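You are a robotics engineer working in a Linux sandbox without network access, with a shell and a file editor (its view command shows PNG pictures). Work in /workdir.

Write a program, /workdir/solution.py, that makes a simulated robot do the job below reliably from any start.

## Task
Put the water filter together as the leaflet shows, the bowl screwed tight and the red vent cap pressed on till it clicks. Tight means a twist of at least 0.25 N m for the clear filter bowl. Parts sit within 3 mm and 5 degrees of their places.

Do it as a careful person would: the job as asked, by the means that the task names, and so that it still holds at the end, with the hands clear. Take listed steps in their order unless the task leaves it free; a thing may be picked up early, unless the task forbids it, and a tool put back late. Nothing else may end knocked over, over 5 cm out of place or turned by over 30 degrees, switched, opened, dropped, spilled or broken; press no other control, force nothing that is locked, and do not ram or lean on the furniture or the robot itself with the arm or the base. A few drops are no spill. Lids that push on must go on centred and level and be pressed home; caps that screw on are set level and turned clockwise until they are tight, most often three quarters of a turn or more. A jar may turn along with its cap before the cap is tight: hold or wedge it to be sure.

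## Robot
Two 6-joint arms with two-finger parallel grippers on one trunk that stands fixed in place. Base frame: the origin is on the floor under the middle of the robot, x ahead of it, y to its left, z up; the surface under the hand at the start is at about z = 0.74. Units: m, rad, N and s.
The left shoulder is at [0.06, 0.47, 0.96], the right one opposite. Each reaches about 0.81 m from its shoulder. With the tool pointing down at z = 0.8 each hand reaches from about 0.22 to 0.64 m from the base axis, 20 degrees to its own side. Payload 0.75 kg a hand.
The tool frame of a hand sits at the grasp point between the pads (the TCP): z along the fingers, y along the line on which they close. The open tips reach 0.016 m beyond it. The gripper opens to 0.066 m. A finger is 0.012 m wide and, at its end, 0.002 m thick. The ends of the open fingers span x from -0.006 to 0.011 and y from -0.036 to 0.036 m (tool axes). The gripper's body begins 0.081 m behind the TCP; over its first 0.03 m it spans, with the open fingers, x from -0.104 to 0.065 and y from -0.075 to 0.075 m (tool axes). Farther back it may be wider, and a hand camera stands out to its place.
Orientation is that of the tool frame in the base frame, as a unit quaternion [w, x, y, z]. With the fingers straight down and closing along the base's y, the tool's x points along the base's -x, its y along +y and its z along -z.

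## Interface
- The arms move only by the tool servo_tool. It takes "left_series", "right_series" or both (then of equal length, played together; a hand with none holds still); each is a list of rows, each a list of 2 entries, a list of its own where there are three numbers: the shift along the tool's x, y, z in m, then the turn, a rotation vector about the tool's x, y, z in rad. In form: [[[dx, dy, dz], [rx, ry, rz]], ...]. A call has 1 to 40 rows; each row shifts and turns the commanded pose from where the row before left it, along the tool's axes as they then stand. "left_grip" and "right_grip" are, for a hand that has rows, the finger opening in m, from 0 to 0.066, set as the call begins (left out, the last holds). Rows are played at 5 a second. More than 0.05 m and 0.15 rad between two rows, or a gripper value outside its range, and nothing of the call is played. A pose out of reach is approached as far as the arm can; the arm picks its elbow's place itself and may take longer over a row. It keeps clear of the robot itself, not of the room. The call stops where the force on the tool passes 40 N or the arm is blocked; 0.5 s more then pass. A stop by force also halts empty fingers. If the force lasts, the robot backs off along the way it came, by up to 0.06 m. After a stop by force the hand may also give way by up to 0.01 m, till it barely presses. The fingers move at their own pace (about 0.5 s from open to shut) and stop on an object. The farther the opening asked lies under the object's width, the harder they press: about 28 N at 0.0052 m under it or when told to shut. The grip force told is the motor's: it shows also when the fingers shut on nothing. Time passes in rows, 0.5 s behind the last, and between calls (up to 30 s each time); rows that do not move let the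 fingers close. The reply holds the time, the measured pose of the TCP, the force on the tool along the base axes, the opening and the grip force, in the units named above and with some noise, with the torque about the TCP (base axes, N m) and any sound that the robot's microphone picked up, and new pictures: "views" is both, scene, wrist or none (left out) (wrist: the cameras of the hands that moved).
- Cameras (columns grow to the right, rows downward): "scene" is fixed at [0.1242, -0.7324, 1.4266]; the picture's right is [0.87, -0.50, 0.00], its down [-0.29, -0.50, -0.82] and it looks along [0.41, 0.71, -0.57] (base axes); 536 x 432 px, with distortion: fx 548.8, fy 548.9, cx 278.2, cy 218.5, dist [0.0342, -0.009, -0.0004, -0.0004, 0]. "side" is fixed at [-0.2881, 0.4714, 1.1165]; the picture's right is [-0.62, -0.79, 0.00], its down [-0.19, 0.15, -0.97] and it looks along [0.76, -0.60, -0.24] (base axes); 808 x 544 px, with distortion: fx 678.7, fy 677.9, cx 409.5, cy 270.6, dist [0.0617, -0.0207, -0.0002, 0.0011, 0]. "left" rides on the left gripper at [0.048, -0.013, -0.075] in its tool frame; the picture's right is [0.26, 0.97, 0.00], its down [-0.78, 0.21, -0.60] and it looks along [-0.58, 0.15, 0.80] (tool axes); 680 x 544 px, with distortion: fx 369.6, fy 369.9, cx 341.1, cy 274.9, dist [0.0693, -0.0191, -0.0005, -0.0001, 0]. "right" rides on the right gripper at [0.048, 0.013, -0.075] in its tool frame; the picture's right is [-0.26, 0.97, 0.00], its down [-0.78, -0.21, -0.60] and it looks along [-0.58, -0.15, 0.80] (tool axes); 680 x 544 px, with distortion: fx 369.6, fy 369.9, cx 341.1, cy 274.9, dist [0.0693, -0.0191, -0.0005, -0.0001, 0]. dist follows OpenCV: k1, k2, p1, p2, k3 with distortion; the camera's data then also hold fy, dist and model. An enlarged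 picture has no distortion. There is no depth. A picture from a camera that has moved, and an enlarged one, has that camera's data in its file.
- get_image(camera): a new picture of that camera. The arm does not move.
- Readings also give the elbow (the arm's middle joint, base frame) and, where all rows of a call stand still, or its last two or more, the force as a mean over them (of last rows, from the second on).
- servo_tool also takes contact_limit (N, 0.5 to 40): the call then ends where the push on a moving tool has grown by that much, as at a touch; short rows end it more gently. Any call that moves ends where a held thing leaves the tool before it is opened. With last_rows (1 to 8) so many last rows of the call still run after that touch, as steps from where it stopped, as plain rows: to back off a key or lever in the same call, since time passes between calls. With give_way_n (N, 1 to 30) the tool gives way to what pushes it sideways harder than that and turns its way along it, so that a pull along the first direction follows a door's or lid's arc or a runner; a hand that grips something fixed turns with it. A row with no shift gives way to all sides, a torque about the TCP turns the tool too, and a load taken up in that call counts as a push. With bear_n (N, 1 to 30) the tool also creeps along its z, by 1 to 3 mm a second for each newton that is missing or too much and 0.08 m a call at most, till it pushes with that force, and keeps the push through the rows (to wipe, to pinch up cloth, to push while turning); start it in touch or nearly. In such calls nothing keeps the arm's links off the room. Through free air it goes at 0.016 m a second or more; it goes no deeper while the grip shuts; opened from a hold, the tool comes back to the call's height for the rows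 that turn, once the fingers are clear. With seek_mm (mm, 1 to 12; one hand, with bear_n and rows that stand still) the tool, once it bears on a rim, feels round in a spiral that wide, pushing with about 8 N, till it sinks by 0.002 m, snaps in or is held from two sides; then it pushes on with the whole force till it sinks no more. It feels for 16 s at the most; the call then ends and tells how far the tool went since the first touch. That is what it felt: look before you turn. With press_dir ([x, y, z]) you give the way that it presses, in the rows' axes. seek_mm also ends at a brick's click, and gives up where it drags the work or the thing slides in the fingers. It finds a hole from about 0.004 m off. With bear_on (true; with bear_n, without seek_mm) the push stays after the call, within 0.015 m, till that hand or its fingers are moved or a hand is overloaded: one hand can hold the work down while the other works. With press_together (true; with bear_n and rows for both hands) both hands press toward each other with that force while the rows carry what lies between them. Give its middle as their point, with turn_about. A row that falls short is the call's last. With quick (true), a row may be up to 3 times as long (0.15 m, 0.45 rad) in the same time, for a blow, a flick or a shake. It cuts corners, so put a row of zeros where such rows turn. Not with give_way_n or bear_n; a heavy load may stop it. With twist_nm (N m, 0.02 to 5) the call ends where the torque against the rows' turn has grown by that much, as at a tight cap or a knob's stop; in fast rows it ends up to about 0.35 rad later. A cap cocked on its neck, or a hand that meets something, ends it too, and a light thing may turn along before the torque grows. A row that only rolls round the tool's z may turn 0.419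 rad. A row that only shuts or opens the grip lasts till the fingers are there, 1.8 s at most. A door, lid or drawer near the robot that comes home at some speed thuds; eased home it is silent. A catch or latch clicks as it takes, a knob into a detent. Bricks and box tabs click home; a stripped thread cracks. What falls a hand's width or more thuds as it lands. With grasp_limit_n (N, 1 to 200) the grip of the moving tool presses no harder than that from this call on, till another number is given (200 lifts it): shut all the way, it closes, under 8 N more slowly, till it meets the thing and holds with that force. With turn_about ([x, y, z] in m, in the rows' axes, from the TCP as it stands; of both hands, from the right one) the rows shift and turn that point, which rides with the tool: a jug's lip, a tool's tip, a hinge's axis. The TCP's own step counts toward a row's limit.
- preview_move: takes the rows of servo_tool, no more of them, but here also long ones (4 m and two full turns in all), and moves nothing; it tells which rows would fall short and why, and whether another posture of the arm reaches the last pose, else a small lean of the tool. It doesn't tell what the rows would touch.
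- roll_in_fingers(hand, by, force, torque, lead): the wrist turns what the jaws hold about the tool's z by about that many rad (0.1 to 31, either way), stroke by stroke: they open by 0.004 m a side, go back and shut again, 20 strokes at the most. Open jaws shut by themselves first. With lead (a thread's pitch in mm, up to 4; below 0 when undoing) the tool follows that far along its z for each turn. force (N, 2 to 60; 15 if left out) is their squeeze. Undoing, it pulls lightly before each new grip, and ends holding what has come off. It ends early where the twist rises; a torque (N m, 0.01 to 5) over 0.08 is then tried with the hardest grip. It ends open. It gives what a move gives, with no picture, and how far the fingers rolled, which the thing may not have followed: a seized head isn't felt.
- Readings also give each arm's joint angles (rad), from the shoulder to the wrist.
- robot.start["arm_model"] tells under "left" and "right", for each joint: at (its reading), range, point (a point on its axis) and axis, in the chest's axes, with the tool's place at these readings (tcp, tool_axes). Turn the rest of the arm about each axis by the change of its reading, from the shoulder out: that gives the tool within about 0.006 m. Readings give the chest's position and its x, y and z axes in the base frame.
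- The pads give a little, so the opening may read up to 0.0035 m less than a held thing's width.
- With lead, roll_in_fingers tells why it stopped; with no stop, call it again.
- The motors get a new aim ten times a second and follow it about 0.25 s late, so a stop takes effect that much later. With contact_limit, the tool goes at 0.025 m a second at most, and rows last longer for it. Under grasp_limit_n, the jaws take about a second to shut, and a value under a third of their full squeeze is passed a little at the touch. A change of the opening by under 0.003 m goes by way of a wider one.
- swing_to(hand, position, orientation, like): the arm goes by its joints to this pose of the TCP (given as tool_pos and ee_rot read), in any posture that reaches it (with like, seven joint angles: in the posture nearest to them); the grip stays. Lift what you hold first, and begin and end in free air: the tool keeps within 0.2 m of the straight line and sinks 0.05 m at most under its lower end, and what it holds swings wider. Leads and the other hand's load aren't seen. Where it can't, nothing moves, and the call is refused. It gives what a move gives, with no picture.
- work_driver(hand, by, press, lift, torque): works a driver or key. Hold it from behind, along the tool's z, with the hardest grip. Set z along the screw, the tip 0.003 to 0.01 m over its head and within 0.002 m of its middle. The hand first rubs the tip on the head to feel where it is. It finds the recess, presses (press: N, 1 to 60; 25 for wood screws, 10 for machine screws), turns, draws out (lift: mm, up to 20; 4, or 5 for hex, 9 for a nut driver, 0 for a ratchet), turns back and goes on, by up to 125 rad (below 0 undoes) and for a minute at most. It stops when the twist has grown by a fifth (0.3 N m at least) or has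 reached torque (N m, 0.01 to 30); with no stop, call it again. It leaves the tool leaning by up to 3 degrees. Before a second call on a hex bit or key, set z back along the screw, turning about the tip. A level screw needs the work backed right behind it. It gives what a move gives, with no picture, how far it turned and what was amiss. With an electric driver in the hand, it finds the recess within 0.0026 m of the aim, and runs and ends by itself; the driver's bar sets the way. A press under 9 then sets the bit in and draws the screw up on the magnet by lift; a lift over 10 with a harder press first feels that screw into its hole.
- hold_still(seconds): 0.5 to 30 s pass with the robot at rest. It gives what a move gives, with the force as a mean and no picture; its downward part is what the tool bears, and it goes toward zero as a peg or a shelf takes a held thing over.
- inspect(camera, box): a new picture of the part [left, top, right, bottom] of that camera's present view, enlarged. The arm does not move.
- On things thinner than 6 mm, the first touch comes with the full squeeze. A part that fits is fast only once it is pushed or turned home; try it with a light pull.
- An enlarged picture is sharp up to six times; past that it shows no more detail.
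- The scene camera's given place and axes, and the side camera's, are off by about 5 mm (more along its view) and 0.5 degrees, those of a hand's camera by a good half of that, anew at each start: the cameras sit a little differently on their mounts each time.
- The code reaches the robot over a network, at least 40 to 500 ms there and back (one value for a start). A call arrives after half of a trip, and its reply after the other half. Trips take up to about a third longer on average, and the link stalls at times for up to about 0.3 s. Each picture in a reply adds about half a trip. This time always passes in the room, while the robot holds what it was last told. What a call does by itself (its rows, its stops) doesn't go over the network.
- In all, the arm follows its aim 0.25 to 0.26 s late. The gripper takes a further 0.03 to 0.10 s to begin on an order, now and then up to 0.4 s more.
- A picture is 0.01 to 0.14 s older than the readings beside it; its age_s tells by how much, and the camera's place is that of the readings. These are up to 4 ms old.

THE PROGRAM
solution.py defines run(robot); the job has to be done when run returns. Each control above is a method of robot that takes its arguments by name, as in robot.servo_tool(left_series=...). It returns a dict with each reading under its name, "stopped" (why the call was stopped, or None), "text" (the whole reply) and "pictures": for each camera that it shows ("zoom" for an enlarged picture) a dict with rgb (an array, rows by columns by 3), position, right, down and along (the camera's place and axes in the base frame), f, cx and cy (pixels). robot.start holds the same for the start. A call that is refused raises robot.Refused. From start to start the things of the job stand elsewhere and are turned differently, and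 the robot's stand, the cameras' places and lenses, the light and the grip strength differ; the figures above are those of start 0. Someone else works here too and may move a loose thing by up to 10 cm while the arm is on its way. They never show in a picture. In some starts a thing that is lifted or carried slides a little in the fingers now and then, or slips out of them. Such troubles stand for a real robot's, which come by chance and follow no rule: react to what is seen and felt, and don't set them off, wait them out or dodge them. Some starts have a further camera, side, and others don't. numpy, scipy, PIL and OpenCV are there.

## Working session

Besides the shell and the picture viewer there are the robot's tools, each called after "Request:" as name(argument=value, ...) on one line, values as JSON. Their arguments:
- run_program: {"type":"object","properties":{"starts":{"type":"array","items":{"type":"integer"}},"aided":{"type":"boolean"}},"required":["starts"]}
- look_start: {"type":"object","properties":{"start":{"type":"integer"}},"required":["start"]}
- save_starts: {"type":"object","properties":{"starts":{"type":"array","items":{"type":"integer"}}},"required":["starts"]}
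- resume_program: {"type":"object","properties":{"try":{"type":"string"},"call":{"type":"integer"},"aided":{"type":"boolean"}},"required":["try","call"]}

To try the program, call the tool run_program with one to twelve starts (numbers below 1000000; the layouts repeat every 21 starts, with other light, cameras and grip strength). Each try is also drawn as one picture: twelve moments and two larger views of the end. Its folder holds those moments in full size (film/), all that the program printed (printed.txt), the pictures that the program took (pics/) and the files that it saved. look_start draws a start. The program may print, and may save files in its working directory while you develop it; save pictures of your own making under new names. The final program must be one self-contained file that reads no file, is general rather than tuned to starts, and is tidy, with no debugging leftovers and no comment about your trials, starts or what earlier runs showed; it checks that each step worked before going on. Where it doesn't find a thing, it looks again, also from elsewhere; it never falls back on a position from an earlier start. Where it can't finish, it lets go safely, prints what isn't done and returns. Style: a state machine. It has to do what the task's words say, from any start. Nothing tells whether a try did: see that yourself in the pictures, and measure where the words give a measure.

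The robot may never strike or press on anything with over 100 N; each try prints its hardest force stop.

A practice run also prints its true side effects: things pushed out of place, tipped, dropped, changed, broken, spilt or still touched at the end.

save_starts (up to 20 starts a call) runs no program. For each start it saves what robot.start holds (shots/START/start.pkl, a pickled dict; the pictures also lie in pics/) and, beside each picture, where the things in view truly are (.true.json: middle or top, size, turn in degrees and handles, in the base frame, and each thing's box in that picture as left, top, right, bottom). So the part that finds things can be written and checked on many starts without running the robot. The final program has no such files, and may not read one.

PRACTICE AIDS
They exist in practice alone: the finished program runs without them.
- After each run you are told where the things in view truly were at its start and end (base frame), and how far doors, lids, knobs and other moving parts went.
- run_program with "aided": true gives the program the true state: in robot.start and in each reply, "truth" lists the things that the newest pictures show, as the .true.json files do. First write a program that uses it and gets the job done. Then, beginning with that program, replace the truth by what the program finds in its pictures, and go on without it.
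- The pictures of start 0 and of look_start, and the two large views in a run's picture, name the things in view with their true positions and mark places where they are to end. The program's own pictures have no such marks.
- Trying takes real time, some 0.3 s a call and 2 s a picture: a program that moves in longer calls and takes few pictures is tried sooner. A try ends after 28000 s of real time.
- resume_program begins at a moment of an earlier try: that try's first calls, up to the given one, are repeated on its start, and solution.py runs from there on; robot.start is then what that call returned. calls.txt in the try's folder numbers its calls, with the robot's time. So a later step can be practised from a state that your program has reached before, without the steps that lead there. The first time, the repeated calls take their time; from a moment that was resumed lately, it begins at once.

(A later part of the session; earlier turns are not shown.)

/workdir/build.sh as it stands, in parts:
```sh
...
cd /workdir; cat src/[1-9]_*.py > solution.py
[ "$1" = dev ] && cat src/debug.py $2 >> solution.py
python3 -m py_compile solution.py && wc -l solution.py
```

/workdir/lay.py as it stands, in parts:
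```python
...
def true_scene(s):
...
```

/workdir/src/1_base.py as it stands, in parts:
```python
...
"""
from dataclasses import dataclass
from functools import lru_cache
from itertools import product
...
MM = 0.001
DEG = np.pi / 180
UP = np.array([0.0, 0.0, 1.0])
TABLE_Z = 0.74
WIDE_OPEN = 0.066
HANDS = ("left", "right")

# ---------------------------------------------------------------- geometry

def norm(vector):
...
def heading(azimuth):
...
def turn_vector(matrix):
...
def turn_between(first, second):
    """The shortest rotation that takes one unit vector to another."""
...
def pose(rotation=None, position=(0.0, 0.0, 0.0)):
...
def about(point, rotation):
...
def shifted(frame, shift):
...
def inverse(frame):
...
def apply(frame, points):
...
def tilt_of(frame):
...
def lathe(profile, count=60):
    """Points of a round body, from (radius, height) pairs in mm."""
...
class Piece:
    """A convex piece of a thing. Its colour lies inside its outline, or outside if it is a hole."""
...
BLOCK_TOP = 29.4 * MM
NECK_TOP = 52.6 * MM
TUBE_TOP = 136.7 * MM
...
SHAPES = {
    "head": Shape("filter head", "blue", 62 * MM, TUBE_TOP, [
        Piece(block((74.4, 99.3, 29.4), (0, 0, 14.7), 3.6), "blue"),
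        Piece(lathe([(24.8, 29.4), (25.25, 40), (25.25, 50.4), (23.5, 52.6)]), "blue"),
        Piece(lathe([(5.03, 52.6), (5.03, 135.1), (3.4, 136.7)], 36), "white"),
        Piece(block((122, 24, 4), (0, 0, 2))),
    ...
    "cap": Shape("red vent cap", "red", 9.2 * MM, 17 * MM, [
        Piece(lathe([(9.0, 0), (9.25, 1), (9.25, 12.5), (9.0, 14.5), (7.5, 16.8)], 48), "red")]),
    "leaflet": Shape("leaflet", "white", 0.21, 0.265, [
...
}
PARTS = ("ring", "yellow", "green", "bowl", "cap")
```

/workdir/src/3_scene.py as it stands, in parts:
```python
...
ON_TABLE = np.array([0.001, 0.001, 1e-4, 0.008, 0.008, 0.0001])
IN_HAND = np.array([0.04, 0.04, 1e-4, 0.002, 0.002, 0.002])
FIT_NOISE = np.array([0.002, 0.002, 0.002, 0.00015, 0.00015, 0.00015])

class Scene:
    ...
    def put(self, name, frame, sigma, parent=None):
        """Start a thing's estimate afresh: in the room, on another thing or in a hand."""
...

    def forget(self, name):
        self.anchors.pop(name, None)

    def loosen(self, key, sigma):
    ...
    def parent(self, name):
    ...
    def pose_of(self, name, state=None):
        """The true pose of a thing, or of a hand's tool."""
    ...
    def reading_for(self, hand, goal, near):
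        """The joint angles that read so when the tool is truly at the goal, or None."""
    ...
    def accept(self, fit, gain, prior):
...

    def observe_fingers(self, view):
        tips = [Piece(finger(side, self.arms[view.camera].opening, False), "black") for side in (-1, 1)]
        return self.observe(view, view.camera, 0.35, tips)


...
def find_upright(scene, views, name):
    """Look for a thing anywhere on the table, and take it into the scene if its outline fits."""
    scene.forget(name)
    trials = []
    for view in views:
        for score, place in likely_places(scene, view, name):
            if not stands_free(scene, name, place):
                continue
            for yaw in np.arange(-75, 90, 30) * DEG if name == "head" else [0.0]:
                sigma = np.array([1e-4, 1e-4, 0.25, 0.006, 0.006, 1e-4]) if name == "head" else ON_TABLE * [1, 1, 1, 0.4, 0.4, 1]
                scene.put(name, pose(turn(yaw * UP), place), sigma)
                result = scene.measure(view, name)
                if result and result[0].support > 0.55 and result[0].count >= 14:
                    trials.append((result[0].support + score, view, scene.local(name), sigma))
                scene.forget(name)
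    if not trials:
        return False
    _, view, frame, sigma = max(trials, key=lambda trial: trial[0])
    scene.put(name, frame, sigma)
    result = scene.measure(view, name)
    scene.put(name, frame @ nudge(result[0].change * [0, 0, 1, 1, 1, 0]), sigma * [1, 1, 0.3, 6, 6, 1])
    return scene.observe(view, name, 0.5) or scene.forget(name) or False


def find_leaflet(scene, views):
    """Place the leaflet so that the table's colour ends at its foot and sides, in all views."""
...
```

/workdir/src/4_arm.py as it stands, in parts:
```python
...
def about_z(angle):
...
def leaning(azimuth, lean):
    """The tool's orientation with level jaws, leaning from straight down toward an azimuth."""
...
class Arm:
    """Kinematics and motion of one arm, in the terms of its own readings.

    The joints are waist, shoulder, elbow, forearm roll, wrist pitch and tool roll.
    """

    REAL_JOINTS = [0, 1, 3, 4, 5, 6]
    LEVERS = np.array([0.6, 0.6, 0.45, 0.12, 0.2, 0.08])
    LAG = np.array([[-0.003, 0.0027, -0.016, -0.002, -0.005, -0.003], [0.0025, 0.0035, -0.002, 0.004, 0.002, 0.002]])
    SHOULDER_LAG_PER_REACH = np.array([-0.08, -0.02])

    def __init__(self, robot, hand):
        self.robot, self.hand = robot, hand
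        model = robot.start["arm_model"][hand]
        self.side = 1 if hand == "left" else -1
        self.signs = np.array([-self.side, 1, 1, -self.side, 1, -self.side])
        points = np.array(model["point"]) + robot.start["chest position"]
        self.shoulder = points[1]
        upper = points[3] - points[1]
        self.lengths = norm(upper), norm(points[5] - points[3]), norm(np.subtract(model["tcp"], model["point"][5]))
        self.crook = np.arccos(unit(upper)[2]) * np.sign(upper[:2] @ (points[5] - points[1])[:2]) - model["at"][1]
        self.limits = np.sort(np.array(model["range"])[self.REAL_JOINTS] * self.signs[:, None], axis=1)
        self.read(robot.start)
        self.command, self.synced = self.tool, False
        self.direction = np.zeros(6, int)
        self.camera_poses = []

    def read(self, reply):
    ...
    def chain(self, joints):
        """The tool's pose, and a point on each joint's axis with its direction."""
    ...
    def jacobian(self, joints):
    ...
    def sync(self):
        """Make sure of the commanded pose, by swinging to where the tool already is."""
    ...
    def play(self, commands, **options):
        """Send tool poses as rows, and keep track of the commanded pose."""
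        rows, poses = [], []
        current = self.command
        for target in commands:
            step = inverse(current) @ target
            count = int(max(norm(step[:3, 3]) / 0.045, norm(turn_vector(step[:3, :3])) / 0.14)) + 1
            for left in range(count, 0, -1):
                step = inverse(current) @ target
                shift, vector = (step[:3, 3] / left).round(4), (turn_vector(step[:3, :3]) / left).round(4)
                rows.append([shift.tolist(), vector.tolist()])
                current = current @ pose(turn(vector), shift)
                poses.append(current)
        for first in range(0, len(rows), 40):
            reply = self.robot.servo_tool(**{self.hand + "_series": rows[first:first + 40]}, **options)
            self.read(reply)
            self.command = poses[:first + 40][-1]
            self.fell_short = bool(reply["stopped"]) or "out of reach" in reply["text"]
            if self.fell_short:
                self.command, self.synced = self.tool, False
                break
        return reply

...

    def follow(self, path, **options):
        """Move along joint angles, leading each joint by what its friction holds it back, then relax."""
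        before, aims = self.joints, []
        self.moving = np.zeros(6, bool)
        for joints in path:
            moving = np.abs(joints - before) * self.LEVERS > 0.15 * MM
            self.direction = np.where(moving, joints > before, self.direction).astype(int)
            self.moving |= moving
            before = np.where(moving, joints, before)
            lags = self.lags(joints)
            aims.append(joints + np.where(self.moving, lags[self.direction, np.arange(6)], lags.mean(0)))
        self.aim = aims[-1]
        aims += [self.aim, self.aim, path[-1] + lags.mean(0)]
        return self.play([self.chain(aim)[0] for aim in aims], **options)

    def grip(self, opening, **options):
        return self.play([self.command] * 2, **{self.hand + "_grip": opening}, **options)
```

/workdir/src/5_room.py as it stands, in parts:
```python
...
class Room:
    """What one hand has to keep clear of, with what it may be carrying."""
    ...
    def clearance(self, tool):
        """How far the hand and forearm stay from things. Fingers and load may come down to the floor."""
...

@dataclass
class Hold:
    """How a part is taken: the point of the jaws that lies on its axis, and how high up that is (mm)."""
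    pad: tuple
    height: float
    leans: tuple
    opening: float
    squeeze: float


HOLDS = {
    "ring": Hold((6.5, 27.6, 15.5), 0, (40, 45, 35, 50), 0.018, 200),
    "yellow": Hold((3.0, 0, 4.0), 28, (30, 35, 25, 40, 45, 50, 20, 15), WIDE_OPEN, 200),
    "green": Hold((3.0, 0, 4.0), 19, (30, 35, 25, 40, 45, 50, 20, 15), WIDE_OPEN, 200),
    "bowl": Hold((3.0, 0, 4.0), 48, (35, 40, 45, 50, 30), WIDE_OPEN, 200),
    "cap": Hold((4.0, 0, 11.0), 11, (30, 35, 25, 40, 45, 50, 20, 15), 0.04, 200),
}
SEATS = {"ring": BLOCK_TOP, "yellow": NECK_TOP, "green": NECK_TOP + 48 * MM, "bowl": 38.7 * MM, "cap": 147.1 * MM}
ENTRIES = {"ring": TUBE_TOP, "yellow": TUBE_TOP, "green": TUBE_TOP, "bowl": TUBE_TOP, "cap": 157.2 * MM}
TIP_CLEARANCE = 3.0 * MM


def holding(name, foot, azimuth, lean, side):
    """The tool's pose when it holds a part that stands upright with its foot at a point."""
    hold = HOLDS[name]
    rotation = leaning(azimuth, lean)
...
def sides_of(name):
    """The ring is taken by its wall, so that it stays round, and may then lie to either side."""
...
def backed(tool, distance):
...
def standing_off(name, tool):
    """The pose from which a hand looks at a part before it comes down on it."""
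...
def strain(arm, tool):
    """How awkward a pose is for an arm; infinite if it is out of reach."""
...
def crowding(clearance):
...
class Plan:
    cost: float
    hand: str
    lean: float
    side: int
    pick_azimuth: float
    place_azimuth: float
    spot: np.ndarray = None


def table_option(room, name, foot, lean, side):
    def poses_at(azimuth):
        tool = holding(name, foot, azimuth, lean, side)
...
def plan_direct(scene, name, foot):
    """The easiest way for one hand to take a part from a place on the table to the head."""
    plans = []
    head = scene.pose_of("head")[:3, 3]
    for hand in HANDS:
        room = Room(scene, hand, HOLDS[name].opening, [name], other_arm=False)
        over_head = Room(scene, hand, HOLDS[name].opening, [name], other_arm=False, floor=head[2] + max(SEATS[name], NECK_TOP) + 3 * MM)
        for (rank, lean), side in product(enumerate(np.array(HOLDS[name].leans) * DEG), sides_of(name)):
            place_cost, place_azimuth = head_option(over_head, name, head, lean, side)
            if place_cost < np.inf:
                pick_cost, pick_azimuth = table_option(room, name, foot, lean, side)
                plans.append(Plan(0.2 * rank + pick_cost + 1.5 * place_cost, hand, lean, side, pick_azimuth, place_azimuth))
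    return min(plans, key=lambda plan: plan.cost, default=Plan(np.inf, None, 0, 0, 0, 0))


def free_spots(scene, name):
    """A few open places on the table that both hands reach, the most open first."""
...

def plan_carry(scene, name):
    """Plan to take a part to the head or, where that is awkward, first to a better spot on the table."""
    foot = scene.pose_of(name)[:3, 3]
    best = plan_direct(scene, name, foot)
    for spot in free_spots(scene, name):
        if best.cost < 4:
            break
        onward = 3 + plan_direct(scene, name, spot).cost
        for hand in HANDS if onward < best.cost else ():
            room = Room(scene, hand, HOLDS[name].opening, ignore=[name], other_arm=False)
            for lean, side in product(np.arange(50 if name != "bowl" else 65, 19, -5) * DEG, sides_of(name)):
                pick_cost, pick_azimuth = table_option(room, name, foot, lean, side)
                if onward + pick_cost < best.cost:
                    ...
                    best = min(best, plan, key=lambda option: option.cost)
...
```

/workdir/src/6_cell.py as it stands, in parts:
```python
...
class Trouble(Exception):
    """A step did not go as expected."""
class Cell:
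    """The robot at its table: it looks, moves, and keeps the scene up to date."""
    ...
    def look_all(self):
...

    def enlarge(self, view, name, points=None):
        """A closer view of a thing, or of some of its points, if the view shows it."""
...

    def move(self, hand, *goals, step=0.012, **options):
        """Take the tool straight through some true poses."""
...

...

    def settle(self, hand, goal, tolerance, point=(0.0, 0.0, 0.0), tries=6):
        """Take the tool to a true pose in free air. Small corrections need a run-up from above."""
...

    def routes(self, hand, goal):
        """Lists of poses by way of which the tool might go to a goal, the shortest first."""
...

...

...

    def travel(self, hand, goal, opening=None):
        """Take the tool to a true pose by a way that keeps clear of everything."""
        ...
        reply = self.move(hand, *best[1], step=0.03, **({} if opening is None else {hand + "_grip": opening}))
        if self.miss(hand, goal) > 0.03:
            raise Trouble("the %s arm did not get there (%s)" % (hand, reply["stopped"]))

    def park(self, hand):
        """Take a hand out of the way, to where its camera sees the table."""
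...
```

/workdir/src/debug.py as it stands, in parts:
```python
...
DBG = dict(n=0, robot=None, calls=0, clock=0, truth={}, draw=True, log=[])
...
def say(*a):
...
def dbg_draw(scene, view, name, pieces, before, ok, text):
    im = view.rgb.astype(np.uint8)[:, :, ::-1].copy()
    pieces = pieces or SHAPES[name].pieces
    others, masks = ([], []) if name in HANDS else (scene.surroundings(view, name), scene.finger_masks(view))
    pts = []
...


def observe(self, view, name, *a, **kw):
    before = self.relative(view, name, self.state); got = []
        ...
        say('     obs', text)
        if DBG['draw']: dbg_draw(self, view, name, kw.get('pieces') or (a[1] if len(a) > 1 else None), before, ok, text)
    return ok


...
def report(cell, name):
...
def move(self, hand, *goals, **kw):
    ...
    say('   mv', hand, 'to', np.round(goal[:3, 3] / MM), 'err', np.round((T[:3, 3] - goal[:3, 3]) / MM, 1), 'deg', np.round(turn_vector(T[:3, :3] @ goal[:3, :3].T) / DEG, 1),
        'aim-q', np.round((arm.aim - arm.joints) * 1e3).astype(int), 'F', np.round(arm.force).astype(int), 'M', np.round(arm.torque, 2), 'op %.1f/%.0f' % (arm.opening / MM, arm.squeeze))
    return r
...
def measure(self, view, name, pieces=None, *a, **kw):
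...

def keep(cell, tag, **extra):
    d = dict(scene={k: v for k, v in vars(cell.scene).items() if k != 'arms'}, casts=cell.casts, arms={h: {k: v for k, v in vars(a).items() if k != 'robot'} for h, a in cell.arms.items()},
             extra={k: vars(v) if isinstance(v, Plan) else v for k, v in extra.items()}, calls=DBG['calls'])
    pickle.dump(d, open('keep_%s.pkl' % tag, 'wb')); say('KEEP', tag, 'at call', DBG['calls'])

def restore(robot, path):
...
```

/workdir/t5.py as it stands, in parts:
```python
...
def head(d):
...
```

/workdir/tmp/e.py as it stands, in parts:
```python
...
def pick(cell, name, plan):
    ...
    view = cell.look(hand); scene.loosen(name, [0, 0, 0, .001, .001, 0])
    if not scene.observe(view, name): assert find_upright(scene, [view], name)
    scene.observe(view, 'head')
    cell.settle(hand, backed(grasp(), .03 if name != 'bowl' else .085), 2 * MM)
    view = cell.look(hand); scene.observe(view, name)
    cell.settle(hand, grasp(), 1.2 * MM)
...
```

```bash
cd /workdir && python3 - <<'E'
def sub(f, *pairs):
    s = open(f).read()
    for a, b in pairs:
        assert s.count(a) == 1, (f, a, s.count(a))
        s = s.replace(a, b)
    open(f, 'w').write(s)
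open('ed.py','w').write('''def sub(f, *pairs):
    s = open(f).read()
    for a, b in pairs:
        assert s.count(a) == 1, (f, a, s.count(a))
        s = s.replace(a, b)
    open(f, 'w').write(s)


def cut(f, a, b, new=''):
    s = open(f).read(); i = s.index(a); j = s.index(b, i) if b else len(s)
    open(f, 'w').write(s[:i] + new + s[j:])
''')
from ed import *
sub('src/1_base.py',
 ("from dataclasses import dataclass\n", "import copy\nfrom dataclasses import dataclass\n"),
 ("[(9.0, 0), (9.25, 1), (9.25, 12.5), (9.0, 14.5), (7.5, 16.8)]", "[(8.7, 0), (9.2, 2.5), (9.2, 12.5), (8.7, 14.5), (7.4, 16.9)]"),
 ('PARTS = ("ring", "yellow", "green", "bowl", "cap")\n', '''PARTS = ("ring", "yellow", "green", "bowl", "cap")

# On the head, the bowl's blue collar cannot be told from the blue neck: only glass and stud count there.
BOWL_ON_HEAD = [Piece(lathe([(30, 0), (30, 25)]))] + SHAPES["bowl"].pieces[2:]
'''))
sub('src/3_scene.py',
 ("IN_HAND = np.array([0.04, 0.04, 1e-4, 0.002, 0.002, 0.002])\n", "IN_HAND = np.array([0.04, 0.04, 1e-4, 0.001, 0.001, 0.001])\nON_HEAD = np.array([0.003, 0.003, 1e-4, 0.0003, 0.0003, 0.0004])\n"),
 ("    def forget(self, name):", '''    def copy(self):
        other = copy.copy(self)
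        other.state, other.covariance, other.anchors = self.state.copy(), self.covariance.copy(), dict(self.anchors)
        return other

    def forget(self, name):'''),
 ("        pieces = pieces or SHAPES[name].pieces\n", '''        pieces = pieces or (BOWL_ON_HEAD if (name, self.parent(name)) == ("bowl", "head") else SHAPES[name].pieces)
'''))
cut('src/3_scene.py', "    def observe(self, view, name", "    def observe_fingers", '''    def observe(self, view, name, pieces=None, surprise=5.5):
        """Take in a view of a thing, if its outline is there as expected."""
        result = self.measure(view, name, pieces)
        support = 0.35 if name in HANDS else 0.45 if name == "cap" else 0.55
        if result and result[0].support >= support and result[0].count >= 14 and result[0].surprise < surprise:
            self.accept(*result)
            return True
        return False

    def track(self, view, name, slack):
        """Take in a view of a thing that may have moved by about the slack since it was last seen."""
        if self.observe(view, name, surprise=3.5):
            return True
        before = self.covariance.copy()
        self.loosen(name, slack)
        if self.observe(view, name):
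            return True
        self.covariance = before
        return False

''')
sub('src/3_scene.py', ("return self.observe(view, view.camera, 0.35, tips)", "return self.observe(view, view.camera, tips)"),
 ("    return scene.observe(view, name, 0.5) or scene.forget(name) or False\n", "    if not scene.observe(view, name):\n        scene.forget(name)\n    return name in scene.anchors\n"))
sub('src/4_arm.py',
 ("    SHOULDER_LAG_PER_REACH = np.array([-0.08, -0.02])\n", "    SHOULDER_LAG_PER_REACH = np.array([-0.08, -0.02])\n    STIFFNESS = np.array([43.0, 265.0, 227.0, 10.4, 37.0, 10.4])\n"),
 ("        self.direction = np.zeros(6, int)\n        self.camera_poses = []\n", "        self.bias = np.zeros(3)\n        self.camera_poses, self.sounds = [], []\n"),
 ('''            self.fell_short = bool(reply["stopped"]) or "out of reach" in reply["text"]
            if self.fell_short:
''', '''            self.sounds += [line for line in reply["text"].splitlines() if line.startswith("heard")]
            if reply["stopped"] or "out of reach" in reply["text"]:
'''))
cut('src/4_arm.py', "    def follow(self", None, '''    def follow(self, path, **options):
        """Move along joint angles, leading each joint by what its friction holds it back, then relax."""
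        before, aims = self.joints, []
        forward, started = np.zeros(6, bool), np.zeros(6, bool)
        for joints in path:
            moving = np.abs(joints - before) * self.LEVERS > 0.15 * MM
            forward = np.where(moving, joints > before, forward)
            started |= moving
            before = np.where(moving, joints, before)
            lags = self.lags(joints)
            aims.append(joints + np.where(started, np.where(forward, lags[1], lags[0]), lags.mean(0)))
        aims += [aims[-1], aims[-1], path[-1] + lags.mean(0)]
        return self.play([self.chain(aim)[0] for aim in aims], **options)

    def push(self, force, **options):
        """Press straight down on what the tool touches, by aiming each joint beyond where it stands."""
        strained = self.jacobian(self.joints)[1][:3].T @ (-force * UP) / self.STIFFNESS
        lags = self.lags(self.joints)
        beyond = strained + (lags[1] - lags[0]) / 2 * np.clip(strained / 0.002, -1, 1)
        aims = [self.joints + lags.mean(0) + share * beyond for share in (0.5, 0.75, 1, 1, 1)]
        return self.play([self.chain(aim)[0] for aim in aims], **options)

    def grip(self, opening):
        return self.play([self.command] * 2, **{self.hand + "_grip": opening})
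''')
cut('src/5_room.py', "@dataclass\nclass Hold:", "TIP_CLEARANCE =", '''@dataclass
class Hold:
    """How a part is taken: the point of the jaws that lies on its axis and how high up that is (mm),
    the leans to choose from (degrees), and the opening before and during the hold."""
    pad: tuple
    height: float
    leans: tuple
    opening: float
    width: float


ANY_LEAN = (30, 35, 25, 40, 45, 50, 20, 15)
HOLDS = {
    "ring": Hold((6.5, 27.6, 15.5), 0, (40, 45, 35, 50), 0.018, 0.003),
    "yellow": Hold((3.0, 0, 4.0), 28, ANY_LEAN, WIDE_OPEN, 0.042),
    "green": Hold((3.0, 0, 4.0), 19, ANY_LEAN, WIDE_OPEN, 0.042),
    "bowl": Hold((3.0, 0, 4.0), 48, (35, 40, 45, 30, 50, 25), WIDE_OPEN, 0.0575),
    "cap": Hold((4.0, 0, 11.0), 11, ANY_LEAN, 0.04, 0.017),
}

# Heights of a part's foot over the head's base: at home, and where it passes the top of the assembly.
SEATS = {"ring": BLOCK_TOP, "yellow": NECK_TOP, "green": NECK_TOP + 48 * MM, "bowl": 38.5 * MM, "cap": 146.9 * MM}
ENTRIES = {"ring": TUBE_TOP, "yellow": TUBE_TOP, "green": TUBE_TOP, "bowl": TUBE_TOP, "cap": 157 * MM}
THREAD_START, THREAD_PITCH = 47 * MM, 3 * MM
''')
cut('src/5_room.py', "def plan_carry(scene, name):", None, '''def table_holds(scene, name):
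    """Every way to take a part off the table: the room, lean and side, with the cost and the azimuth."""
    foot = scene.pose_of(name)[:3, 3]
    holds = []
    for hand in HANDS:
        room = Room(scene, hand, HOLDS[name].opening, [name], other_arm=False)
        for lean, side in product(np.arange(65 if name == "bowl" else 50, 19, -5) * DEG, sides_of(name)):
            holds.append((room, lean, side, *table_option(room, name, foot, lean, side)))
    return sorted(holds, key=lambda hold: hold[3])


def plan_relay(scene, name):
    """The easiest way to take a part to a free spot on the table, from which it can go on to the head."""
    best = NO_PLAN
    holds = table_holds(scene, name)
    for spot in free_spots(scene, name):
        onward = plan_direct(scene, name, spot).cost
        for room, lean, side, pick_cost, pick_azimuth in holds:
            if onward + pick_cost < best.cost:
                place_cost, place_azimuth = table_option(room, name, spot, lean, side)
                plan = Plan(onward + pick_cost + place_cost, name, room.arm.hand, lean, side, pick_azimuth, place_azimuth, spot)
                best = min(best, plan, key=lambda option: option.cost)
    return best


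def plan_carry(scene, name):
    """Plan to take a part to the head or, where that is awkward, first to a better spot."""
    direct = plan_direct(scene, name, scene.pose_of(name)[:3, 3])
    relay = plan_relay(scene, name) if direct.cost > 5 else NO_PLAN
    return relay if relay.cost + 3 < direct.cost else direct


def plan_next(scene, to_do):
    """Plan the next part's carry. First move a later part that it would shut in, or that is in its way."""
    name = to_do[0]
    later = [other for other in to_do[1:] if other in scene.anchors]

    def near(first, second):
        return norm((scene.pose_of(first) - scene.pose_of(second))[:2, 3]) < 0.18

    afterward = scene.copy()
    afterward.put(name, pose(None, SEATS[name] * UP), ON_HEAD, "head")
    for other in later:
        if near(other, "head") and table_holds(afterward, other)[0][3] > table_holds(scene, other)[0][3] + 2.5:
            relay = plan_relay(scene, other)
            if relay.cost < np.inf:
                return relay
    plan = plan_carry(scene, name)
    for other in later:
        if plan.cost > 7 and (near(other, name) or near(other, "head")):
            without = scene.copy()
            without.forget(other)
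            if plan_carry(without, name).cost < plan.cost - 3:
                relay = plan_relay(scene, other)
                if relay.cost < plan.cost + 2:
                    return relay
    return plan


def plan_strokes(scene):
    """The hand, the lean, and the first and last azimuth of the longest easy stroke round the bowl on its neck."""
    foot = scene.pose_of("bowl")[:3, 3]
    best = 0.0, None
    for hand in HANDS:
        room = Room(scene, hand, WIDE_OPEN, PARTS[:4], other_arm=False)
        reach = foot - room.arm.shoulder
        azimuths = np.arctan2(reach[1], reach[0]) + np.arange(40, -41, -5) * DEG
        for lean in np.arange(20, 61, 5) * DEG:
            tools = [holding("bowl", foot, azimuth, lean, 1) for azimuth in azimuths]
            costs = np.array([strain(room.arm, tool) + crowding(room.clearance(tool)) for tool in tools])
            for first, last in product(range(len(tools)), repeat=2):
                if first < last:
                    worth = (azimuths[first] - azimuths[last]) / (1 + 0.6 * costs[first:last + 1].max() + abs(lean - 35 * DEG))
                    best = max(best, (worth, (hand, lean, azimuths[first], azimuths[last])), key=lambda option: option[0])
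    return best[1]
''')
sub('src/5_room.py',
 ('''    cost: float
    hand: str
''', '''    """One carry of a part: to the head, or to a spot on the table."""
    cost: float
    name: str
    hand: str
'''),
 ("    spot: np.ndarray = None\n", "    spot: np.ndarray = None\n\n\nNO_PLAN = Plan(np.inf, None, None, 0.0, 0, 0.0, 0.0)\n"),
 ("1.5 * place_cost, hand, lean", "1.5 * place_cost, name, hand, lean"),
 ("default=Plan(np.inf, None, 0, 0, 0, 0)", "default=NO_PLAN"))
cut('src/6_cell.py', "    def enlarge(", "    def move(")
cut('src/6_cell.py', "    def settle(", "    def routes(", '''    def settle(self, hand, goal, tolerance, point=(0.0, 0.0, 0.0), tries=5):
        """Take the tool to a true pose in free air. Small corrections need a run-up from above."""
        arm = self.arms[hand]
        if not arm.synced:
            arm.sync()
        for _ in range(tries):
            miss = self.miss(hand, goal, point)
            if miss < tolerance:
                return
            aim = shifted(goal, arm.bias)
            run_up = [shifted(aim, 7 * MM * UP)] if miss < 4 * MM else []
            if self.move(hand, *run_up, aim, step=np.clip(miss / 5, 0.003, 0.012))["stopped"]:
                raise Trouble("the %s hand was stopped on its way" % hand)
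            error = apply(goal, np.array(point)) - apply(self.scene.pose_of(hand), np.array(point))
            arm.bias = np.clip(arm.bias + 0.5 * error, -5 * MM, 5 * MM)
        if self.miss(hand, goal, point) > tolerance + 2 * MM:
            raise Trouble("the %s hand does not come to its place" % hand)

''')
sub('src/6_cell.py', ('''        if self.miss(hand, goal) > 0.03:
            raise Trouble("the %s arm did not get there (%s)" % (hand, reply["stopped"]))
''', '''        arm.bias = np.zeros(3)
        if reply["stopped"] or self.miss(hand, goal) > 0.03:
            raise Trouble("the %s hand was stopped on its way" % hand)

    def sweep(self, hand, goals, **options):
        """Take the tool through close true poses without a pause."""
        arm = self.arms[hand]
        path = [arm.joints]
        for goal in goals:
            path.append(self.scene.reading_for(hand, goal, path[-1]))
        return arm.follow(path[1:], **options)
'''))
E
cat > src/7_job.py <<'E'


# ---------------------------------------------------------------- the job

# Where else a hand's camera looks for a missing thing: x, y to its own side, z, azimuth and lean.
LOOKOUTS = [(0.28, 0.20, 1.02, 0, -15), (0.44, 0.30, 0.99, -65, 10), (0.30, 0.34, 1.0, 20, 0), (0.40, 0.14, 1.02, -10, 5)]
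MOVED_ON_TABLE = np.array([0.0, 0.0, 0.0, 0.008, 0.008, 0.0])
SLID_IN_HAND = np.array([0.12, 0.12, 0.0, 0.003, 0.003, 0.005])
STOP_TWIST, PROOF_TWIST = 0.4, 0.6
MOST_SETBACKS = 14


class Job:
    """The state machine. Each state is a method that does one step, checks it and returns the next state."""

    def __init__(self, robot):
        self.cell = Cell(robot)
        self.scene = self.cell.scene
        self.to_do = list(PARTS)
        self.plan = NO_PLAN

    def run(self):
        state, setbacks = self.begin, 0
        while state:
            try:
                state = state()
            except (Trouble, self.cell.robot.Refused) as trouble:
                print("Setback: %s." % trouble)
                setbacks += 1
                state = self.recover if setbacks < MOST_SETBACKS else self.give_up

    # -------- what the states share

    @property
    def arm(self):
        return self.cell.arms[self.plan.hand]

    @property
    def tool(self):
        return self.scene.pose_of(self.plan.hand)

    @property
    def title(self):
        return SHAPES[self.plan.name].title

    def holds_part(self):
        width = HOLDS[self.plan.name].width
        return abs(self.arm.opening - width) < min(0.5 * width, 0.005)

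    def on_head(self, name):
        """The pose of a part in the head's frame."""
        return inverse(self.scene.pose_of("head")) @ self.scene.pose_of(name)

    def carrying(self, foot, azimuth=None):
        """The tool's pose that stands the held part upright with its foot at a point."""
        local = self.scene.local(self.plan.name)
        rotation = leaning(self.plan.place_azimuth if azimuth is None else azimuth, self.plan.lean)
        rotation = turn_between(rotation @ local[:3, 2], self.scene.pose_of("head")[:3, 2]) @ rotation
        return pose(rotation, foot - rotation @ local[:3, 3])

    def over_head(self, height, back=0.0):
        return self.carrying(apply(self.scene.pose_of("head"), height * UP) - back * heading(self.plan.place_azimuth))

    def hover(self, height, tolerance, back=0.0):
        self.cell.settle(self.plan.hand, self.over_head(height, back), tolerance, self.scene.local(self.plan.name)[:3, 3])

    def look_at_head(self, hand):
        """Take a picture with a hand's camera, and refine where that hand is from the assembly in it."""
        view = self.cell.look(hand)
        fitted = [name for name in PARTS if name not in self.to_do]
        for name in ["head"] + (["bowl"] if "bowl" in fitted else fitted[1:]):
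            self.scene.observe(view, name, surprise=4.0)
        return view

    def look_at_load(self):
        """Check that the part is still held, and see how it sits in the fingers."""
        view = self.look_at_head(self.plan.hand)
        if not self.holds_part():
            raise Trouble("the %s has slipped out of the fingers" % self.title)
        self.scene.loosen(self.plan.name, 0.25 * IN_HAND)
        if not self.scene.track(view, self.plan.name, SLID_IN_HAND):
            raise Trouble("the %s is not seen where it was taken" % self.title)

    def let_go(self, frame, sigma, parent=None):
        """Open the fingers, note where the part was left, and draw the hand back."""
        name = self.plan.name
        self.arm.follow([self.arm.joints], **{self.plan.hand + "_grip": HOLDS[name].opening})
        self.arm.grip(HOLDS[name].opening)
        self.scene.put(name, frame, sigma, parent)
        self.cell.move(self.plan.hand, backed(self.tool, 0.08 if name == "bowl" else 0.06))

    def take_in(self, views):
        """Bring the head and the loose parts up to date with some views. Returns what is missing."""
        for name in ["head"] + self.to_do:
            known = name in self.scene.anchors
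            if known and (any([self.scene.observe(view, name) for view in views]) or name == "head"):
                continue
            last_seen = self.scene.pose_of(name) if known else None
            if find_upright(self.scene, views, name):
                for view in views:
                    self.scene.observe(view, name)
            elif known:
                self.scene.put(name, last_seen, ON_TABLE)
        return [name for name in ["head"] + self.to_do if name not in self.scene.anchors]

    # -------- finding and choosing

    def begin(self):
        for hand in HANDS:
            self.cell.park(hand)
        views = self.cell.first_views + [self.cell.look(hand) for hand in HANDS]
        find_leaflet(self.scene, views)
        return self.search if self.take_in(views) else self.choose

    def survey(self):
        return self.search if self.take_in(self.cell.look_all()) else self.choose

    def search(self):
        """Look from other places until nothing is missing."""
        for (x, y, z, azimuth, lean), hand in product(LOOKOUTS, HANDS):
            arm = self.cell.arms[hand]
            goal = pose(leaning(arm.side * azimuth * DEG, lean * DEG), [x, arm.side * y, z])
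            self.cell.park(other_hand(hand))
            if strain(arm, goal) < np.inf and Room(self.scene, hand, WIDE_OPEN).clearance(goal) > 0.02:
                self.cell.travel(hand, goal, WIDE_OPEN)
                if not self.take_in([self.cell.look(hand), self.cell.look("scene")]):
                    break
        for name in ("head", self.to_do[0]):
            if name not in self.scene.anchors:
                raise Trouble("the %s is not to be seen" % SHAPES[name].title)
        return self.choose

    def choose(self):
        plan = plan_next(self.scene, self.to_do)
        if plan.cost == np.inf:
            name = self.to_do[0]
            self.scene.forget(name)
            raise Trouble("no hand can get at the %s" % SHAPES[name].title)
        self.plan = plan
        return self.approach

    # -------- taking and carrying

    def approach(self):
        """Bring the open fingers round the part, looking at it on the way."""
        name, hand = self.plan.name, self.plan.hand
        planned = self.scene.pose_of(name)[:3, 3]

        def grasp():
            return holding(name, self.scene.pose_of(name)[:3, 3], self.plan.pick_azimuth, self.plan.lean, self.plan.side)

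        def look():
            if not self.scene.track(self.look_at_head(hand), name, MOVED_ON_TABLE):
                self.scene.forget(name)
                raise Trouble("the %s is not where it was" % self.title)
            if norm(self.scene.pose_of(name)[:3, 3] - planned) > 0.015:
                raise Trouble("the %s stands elsewhere than was planned for" % self.title)

        self.cell.park(other_hand(hand))
        self.cell.travel(hand, standing_off(name, grasp()), HOLDS[name].opening)
        self.scene.loosen(name, 0.15 * MOVED_ON_TABLE)
        look()
        self.cell.settle(hand, backed(grasp(), 0.085 if name == "bowl" else 0.03), 2 * MM)
        look()
        self.cell.settle(hand, grasp(), 1.3 * MM)
        return self.lift

    def lift(self):
        name, hand = self.plan.name, self.plan.hand
        self.arm.grip(0.0)
        self.arm.sounds.clear()
        if not self.holds_part():
            raise Trouble("the fingers did not close on the %s" % self.title)
        self.scene.put(name, inverse(self.tool) @ self.scene.pose_of(name), IN_HAND * [1, 1, 1, 2, 2, 2] if name == "ring" else IN_HAND, hand)
        self.cell.move(hand, shifted(self.tool, 0.03 * UP))
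        self.look_at_load()
        return self.carry if self.plan.spot is None else self.set_down

    def set_down(self):
        """Stand the held part on its spot on the table."""
        name, hand, spot = self.plan.name, self.plan.hand, self.plan.spot
        self.cell.travel(hand, self.carrying(spot + 0.03 * UP))
        self.look_at_load()
        self.cell.settle(hand, self.carrying(spot + 0.008 * UP), 2 * MM)
        self.cell.move(hand, shifted(self.carrying(spot - 0.002 * UP), self.arm.bias), step=0.003)
        self.let_go(pose(None, [*self.scene.pose_of(name)[:2, 3], TABLE_Z]), 0.3 * ON_TABLE)
        if not self.scene.track(self.cell.look(hand), name, MOVED_ON_TABLE):
            self.scene.forget(name)
        return self.survey

    def carry(self):
        """Bring the held part over the assembly, and line it up by what the hand's camera sees of both."""
        top = ENTRIES[self.plan.name]
        self.cell.travel(self.plan.hand, self.over_head(top + 0.014, 0.07))
        self.look_at_load()
        self.hover(top + 0.014, 3 * MM, 0.03)
        self.look_at_load()
        self.hover(top + 0.01, 1.5 * MM)
        self.look_at_load()
        return {"ring": self.fit_ring, "bowl": self.fit_bowl, "cap": self.fit_cap}.get(self.plan.name, self.fit_cartridge)

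    # -------- fitting

    def enter(self, top, depth, needed):
        """Lower the held part over something that ends at a height.

        Each landing on the rim rules out a patch of places for the opening; the next try aims at the likeliest one left.
        """
        name, hand = self.plan.name, self.plan.hand
        axes = about_z(self.plan.place_azimuth)[:, :2]
        offsets = MM * np.stack(np.meshgrid(*[np.arange(-4, 4.1, 0.25)] * 2), -1)
        belief = (1 + ((offsets / [1.2 * MM, 0.8 * MM]) ** 2).sum(-1) / 4) ** -3
        self.hover(top + 0.006, 0.9 * MM)
        for _ in range(14):
            aim = offsets.reshape(-1, 2)[cv2.GaussianBlur(belief, (0, 0), 3).argmax()]
            shift = self.arm.bias + axes @ aim
            self.cell.move(hand, shifted(self.over_head(top + 0.01), shift), shifted(self.over_head(top - depth), shift), step=0.003)
            self.look_at_load()
            landed = axes.T @ (self.scene.pose_of(name)[:3, 3] - apply(self.scene.pose_of("head"), top * UP))
            if self.on_head(name)[2, 3] < top - needed and norm(landed) < (1.2 * MM if name == "ring" else 4 * MM):
                return
            belief *= 1 - 0.85 * np.exp(-(np.linalg.norm(offsets - landed, axis=-1) / MM) ** 4)
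            self.arm.bias = np.clip(self.arm.bias + 0.4 * axes @ (aim - landed), -5 * MM, 5 * MM)
        raise Trouble("the %s does not go on" % self.title)

    def leave_on_head(self, height):
        self.let_go(pose(None, height * UP), np.array([0.03, 0.03, 1e-4, 0.001, 0.001, 0.003]), "head")

    def seen_at(self, height):
        """Whether the hand's camera shows the part level on the head at a height. If so, it is noted there."""
        name = self.plan.name
        if not self.scene.observe(self.look_at_head(self.plan.hand), name):
            return False
        frame = self.on_head(name)
        if norm(frame[:3, 3] - height * UP) > 2.5 * MM or tilt_of(frame) > 4 * DEG:
            return False
        self.scene.put(name, pose(None, height * UP), ON_HEAD, "head")
        return True

    def fit_ring(self):
        """The finger inside the ring stops on the neck, so the ring drops the rest of the way."""
        self.hover(NECK_TOP + 0.01, 1.5 * MM)
        self.look_at_load()
        self.enter(NECK_TOP, 0.004, 0.0013)
        self.leave_on_head(SEATS["ring"])
        return self.check

    def fit_cartridge(self):
        seat = SEATS[self.plan.name]
        self.enter(TUBE_TOP, 0.009, 0.0035)
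        self.cell.move(self.plan.hand, shifted(self.over_head(seat - 0.002), self.arm.bias), step=0.006)
        self.leave_on_head(seat)
        return self.check

    def fit_bowl(self):
        self.hover(TUBE_TOP - 0.002, 1.2 * MM)
        self.hover(NECK_TOP + 0.012, 1.5 * MM)
        self.look_at_load()
        self.enter(NECK_TOP, 0.009, 0.004)
        self.leave_on_head(THREAD_START)
        if not self.seen_at(THREAD_START):
            raise Trouble("the bowl does not sit level on the neck")
        return self.screw

    def stroke(self, angle, step, twist):
        """Turn the gripped bowl clockwise. Returns how far it went, and whether the twist stopped it."""
        start, axis = self.tool, self.scene.pose_of("head")[:3, 3]
        shares = np.linspace(0, 1, int(angle / step) + 2)[1:]
        goals = [shifted(about(axis, about_z(-share * angle)) @ start, -0.003 * min(3 * share, 1) * UP) for share in shares]
        reply = self.cell.sweep(self.plan.hand, goals, twist_nm=twist)
        return -turn_vector(self.tool[:3, :3] @ start[:3, :3].T)[2], "torque" in (reply["stopped"] or "")

    def screw(self):
        """Turn the bowl stroke by stroke, until it stands against a twist well above the one asked for."""
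        strokes = plan_strokes(self.scene)
        if strokes is None:
            raise Trouble("no hand can turn the bowl")
        hand, lean, first, last = strokes
        self.plan = Plan(0.0, "bowl", hand, lean, 1, first, last)
        whole_way = 2 * np.pi * (THREAD_START - SEATS["bowl"]) / THREAD_PITCH

        def grasp(azimuth):
            height = max(THREAD_START - THREAD_PITCH * turned / (2 * np.pi), SEATS["bowl"])
            return holding("bowl", apply(self.scene.pose_of("head"), height * UP), azimuth, lean, 1)

        turned, azimuth = 0.0, (first + last) / 2
        self.cell.park(other_hand(hand))
        self.cell.travel(hand, backed(grasp(azimuth), 0.08), WIDE_OPEN)
        self.scene.observe(self.look_at_head(hand), "bowl", surprise=4.0)
        self.cell.settle(hand, grasp(azimuth), 1.5 * MM)
        while turned < 1.7 * whole_way:
            self.cell.sweep(hand, [grasp(a) for a in np.linspace(azimuth, first, int((first - azimuth) / (6 * DEG)) + 2)])
            self.arm.grip(0.0)
            if not self.holds_part():
                raise Trouble("the fingers did not close on the bowl")
            went, stopped = self.stroke(first - last, 4 * DEG, STOP_TWIST)
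            if stopped:
                further, stopped = self.stroke(12 * DEG, 2 * DEG, PROOF_TWIST)
                went, stopped = went + further, stopped and further < 4 * DEG
            turned, azimuth = turned + went, first - went
            if stopped:
                self.leave_on_head(SEATS["bowl"])
                return self.check
            self.arm.grip(WIDE_OPEN)
        raise Trouble("the bowl turns without getting tight")

    def snapped(self):
        """Whether the cap was heard to snap on, and has not been heard to pop off since."""
        heard = " ".join(self.arm.sounds)
        return max(heard.rfind("snap"), heard.rfind("click")) > heard.rfind("pop")

    def fit_cap(self):
        self.enter(ENTRIES["cap"], 0.007, 0.003)
        if not self.snapped():
            self.cell.move(self.plan.hand, shifted(self.over_head(SEATS["cap"] - 0.002), self.arm.bias), step=0.003)
        for force in (5, 8, 12, 16, 21):
            if not self.snapped():
                self.arm.push(force)
        if not self.snapped():
            raise Trouble("the cap does not click")
        self.arm.push(1.0, **{self.plan.hand + "_grip": HOLDS["cap"].opening})
        self.leave_on_head(SEATS["cap"])
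        if not self.snapped():
            raise Trouble("the cap has come off again")
        return self.check

    def check(self):
        """See that the part just left on the head is at home."""
        if not self.seen_at(SEATS[self.plan.name]):
            raise Trouble("the %s is not seen in its place" % self.title)
        self.to_do.remove(self.plan.name)
        print("Fitted: %s." % self.title)
        return self.survey if self.to_do else self.finish

    # -------- setbacks and the end

    def recover(self):
        return self.give_up

    def finish(self):
        for hand in HANDS:
            self.cell.park(hand)
        print("The filter is put together.")

    def give_up(self):
        print("Not done: %s." % ", ".join(SHAPES[name].title for name in self.to_do))


def run(robot):
    Job(robot).run()
E
python3 - <<'E'
from ed import *
sub('src/1_base.py', ('''# ---------------------------------------------------------------- geometry
''','''def other_hand(hand):
    return "right" if hand == "left" else "left"


# ---------------------------------------------------------------- geometry
'''))
sub('src/debug.py',
 ("'aim-q', np.round((arm.aim - arm.joints) * 1e3).astype(int), 'F'", "'b', np.round(arm.bias / MM, 1), 'F'"),
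 ("kw.get('pieces') or (a[1] if len(a) > 1 else None)", "kw.get('pieces') or (a[0] if len(a) > 0 else None)"),
 ("    pieces = pieces or SHAPES[name].pieces\n", "    pieces = pieces or (BOWL_ON_HEAD if (name, scene.parent(name)) == ('bowl', 'head') else SHAPES[name].pieces)\n"),
 ("def keep(cell, tag", '''def _state(n):
    f = getattr(Job, n)
    def g(self, *a, **k):
        p = self.plan; t = time.process_time()
        if n in STATES:
            say('STATE', n, p.name, p.hand, ('cost %.1f lean %d side %d az %d %d spot %s' % (p.cost, round(p.lean / DEG), p.side, p.pick_azimuth / DEG, p.place_azimuth / DEG, p.spot)) if n == 'approach' else '')
            keep(self.cell, '%03d_%s' % (DBG['calls'], n), job={k: vars(v) if isinstance(v, Plan) else v for k, v in vars(self).items() if k not in ('cell', 'scene')}, state=n)
        try: r = f(self, *a, **k)
        except Trouble as e:
            if n in STATES: say('TROUBLE in', n, e)
            raise
        if n in ('look_at_load', 'seen_at', 'approach') and p.name in self.scene.anchors: report(self.cell, p.name)
        if n == 'take_in':
            for o in self.to_do:
                if o in self.scene.anchors: report(self.cell, o)
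            say('missing', r, 'cpu %.1f' % (time.process_time() - t))
        if n == 'stroke': say('stroke', round(a[0] / DEG), 'went', round(r[0] / DEG, 1), r[1], 'M', self.arm.torque, 'F', self.arm.force, 'op', self.arm.opening, 'q', np.round(self.arm.joints, 2))
        if n == 'choose': say('cpu %.1f' % (time.process_time() - t))
        return r
    setattr(Job, n, g)


import inspect as _inspect, re as _re
STATES = [n for n, f in vars(Job).items() if callable(f) and n in 'begin survey search choose approach lift set_down carry fit_ring fit_cartridge fit_bowl fit_cap screw check recover finish give_up'.split() + globals().get('MORE_STATES', [])]
for _n in STATES + ['look_at_load', 'seen_at', 'take_in', 'stroke']: _state(_n)


def resume(robot, path, state=None):
    cell, extra = restore(robot, path); job = Job.__new__(Job); vars(job).update(extra['job']); job.plan = Plan(**job.plan); job.cell, job.scene = cell, cell.scene
    job.begin = getattr(job, state or extra['state'])
    return job


def keep(cell, tag'''),
 ("; say('KEEP', tag, 'at call', DBG['calls'])", ""))
E
./build.sh dev; cat > t11.py <<'E'
from lay import *
import time
for s in range(21):
    sc=true_scene(s); todo=list(PARTS); out=[]; t=time.process_time()
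    for k in range(10):
        if not todo: break
        p=plan_next(sc,todo)
        if p.name is None: out.append('%s NONE'%todo[0]); p.name=todo[0]; 
        else: out.append('%s%s %s%d/%d %.1f'%(p.name[0],'*' if p.spot is not None else '',p.hand[0],round(p.lean/DEG),p.pick_azimuth/DEG,p.cost))
        if p.spot is not None: sc.put(p.name,pose(None,p.spot),ON_TABLE)
        else:
            sc.put(p.name,pose(None,SEATS[p.name]*UP),ON_HEAD,'head'); todo.remove(p.name)
            if p.name=='bowl': st=plan_strokes(sc); out.append('[%s %d %d]'%(st[0][0],round(st[1]/DEG),round((st[2]-st[3])/DEG)))
        NO_PLAN.name=None
    print(s,' | '.join(out),'cpu %.0f'%(time.process_time()-t),flush=True)
E
OMP_NUM_THREADS=1 python3 t11.py
```

```text
1909 solution.py
0 r r50/17 6.8 | y r30/82 0.4 | g l45/-36 0.8 | b r35/43 1.4 | [r 35 80] | c r30/65 0.0 cpu 10
1 r r50/47 6.3 | y r30/9 0.7 | g l45/-20 0.8 | b r35/38 1.1 | [r 35 80] | c l50/-26 1.0 cpu 11
2 r l50/-79 7.1 | y r45/29 2.1 | g l45/-23 1.3 | b r35/34 1.1 | [r 35 80] | c r30/60 0.0 cpu 37
3 r r50/25 6.3 | y r30/44 0.6 | g l45/-69 1.4 | b r35/40 1.1 | [r 35 80] | c l45/-62 1.4 cpu 14
4 r r50/18 6.5 | y r45/35 1.3 | g l45/-34 0.8 | b r45/9 1.7 | [r 45 60] | c l45/-19 0.8 cpu 7
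5 r l50/-49 6.5 | y r30/4 0.5 | g l45/-51 1.3 | b r35/-3 1.4 | [r 35 80] | c l45/-29 0.8 cpu 8
6 r r50/36 6.8 | y r30/10 0.4 | g r30/-43 1.5 | b r35/39 1.3 | [r 35 80] | c* l20/-26 0.0 | c r30/53 0.0 cpu 12
7 r l40/-12 9.0 | y r30/78 1.0 | g l45/-33 1.4 | b r35/51 0.9 | [r 35 80] | c r40/36 0.9 cpu 35
8 r l50/-36 6.4 | y r35/24 0.6 | g l30/-58 0.4 | b r35/64 1.4 | [l 40 80] | c l35/-47 0.5 cpu 13
9 r l50/-26 6.3 | y l40/-55 1.3 | g l35/-60 0.6 | b r50/9 4.6 | [l 40 80] | c l35/0 0.5 cpu 7
10 r r50/47 6.9 | y* l25/-29 2.3 | y r50/50 2.3 | g l45/-39 0.8 | b l35/-32 1.2 | [r 40 80] | c l35/-58 0.7 cpu 27
11 r l50/-37 6.5 | y l35/-28 1.1 | g r45/66 1.4 | b l35/-42 1.1 | [l 35 80] | c l30/-47 0.4 cpu 14
12 r l50/-54 6.5 | y r45/39 0.8 | g l30/-27 0.0 | b r45/10 1.9 | [l 35 80] | c l30/-53 0.0 cpu 12Traceback (most recent call last):
  File "/workdir/t11.py", line 9, in <module>
    else: out.append('%s%s %s%d/%d %.1f'%(p.name[0],'*' if p.spot is not None else '',p.hand[0],round(p.lean/DEG),p.pick_azimuth/DEG,p.cost))
                                                                                                                  ~~~~~~~~~~~~~~^~~~
TypeError: unsupported operand type(s) for /: 'NoneType' and 'float'
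```

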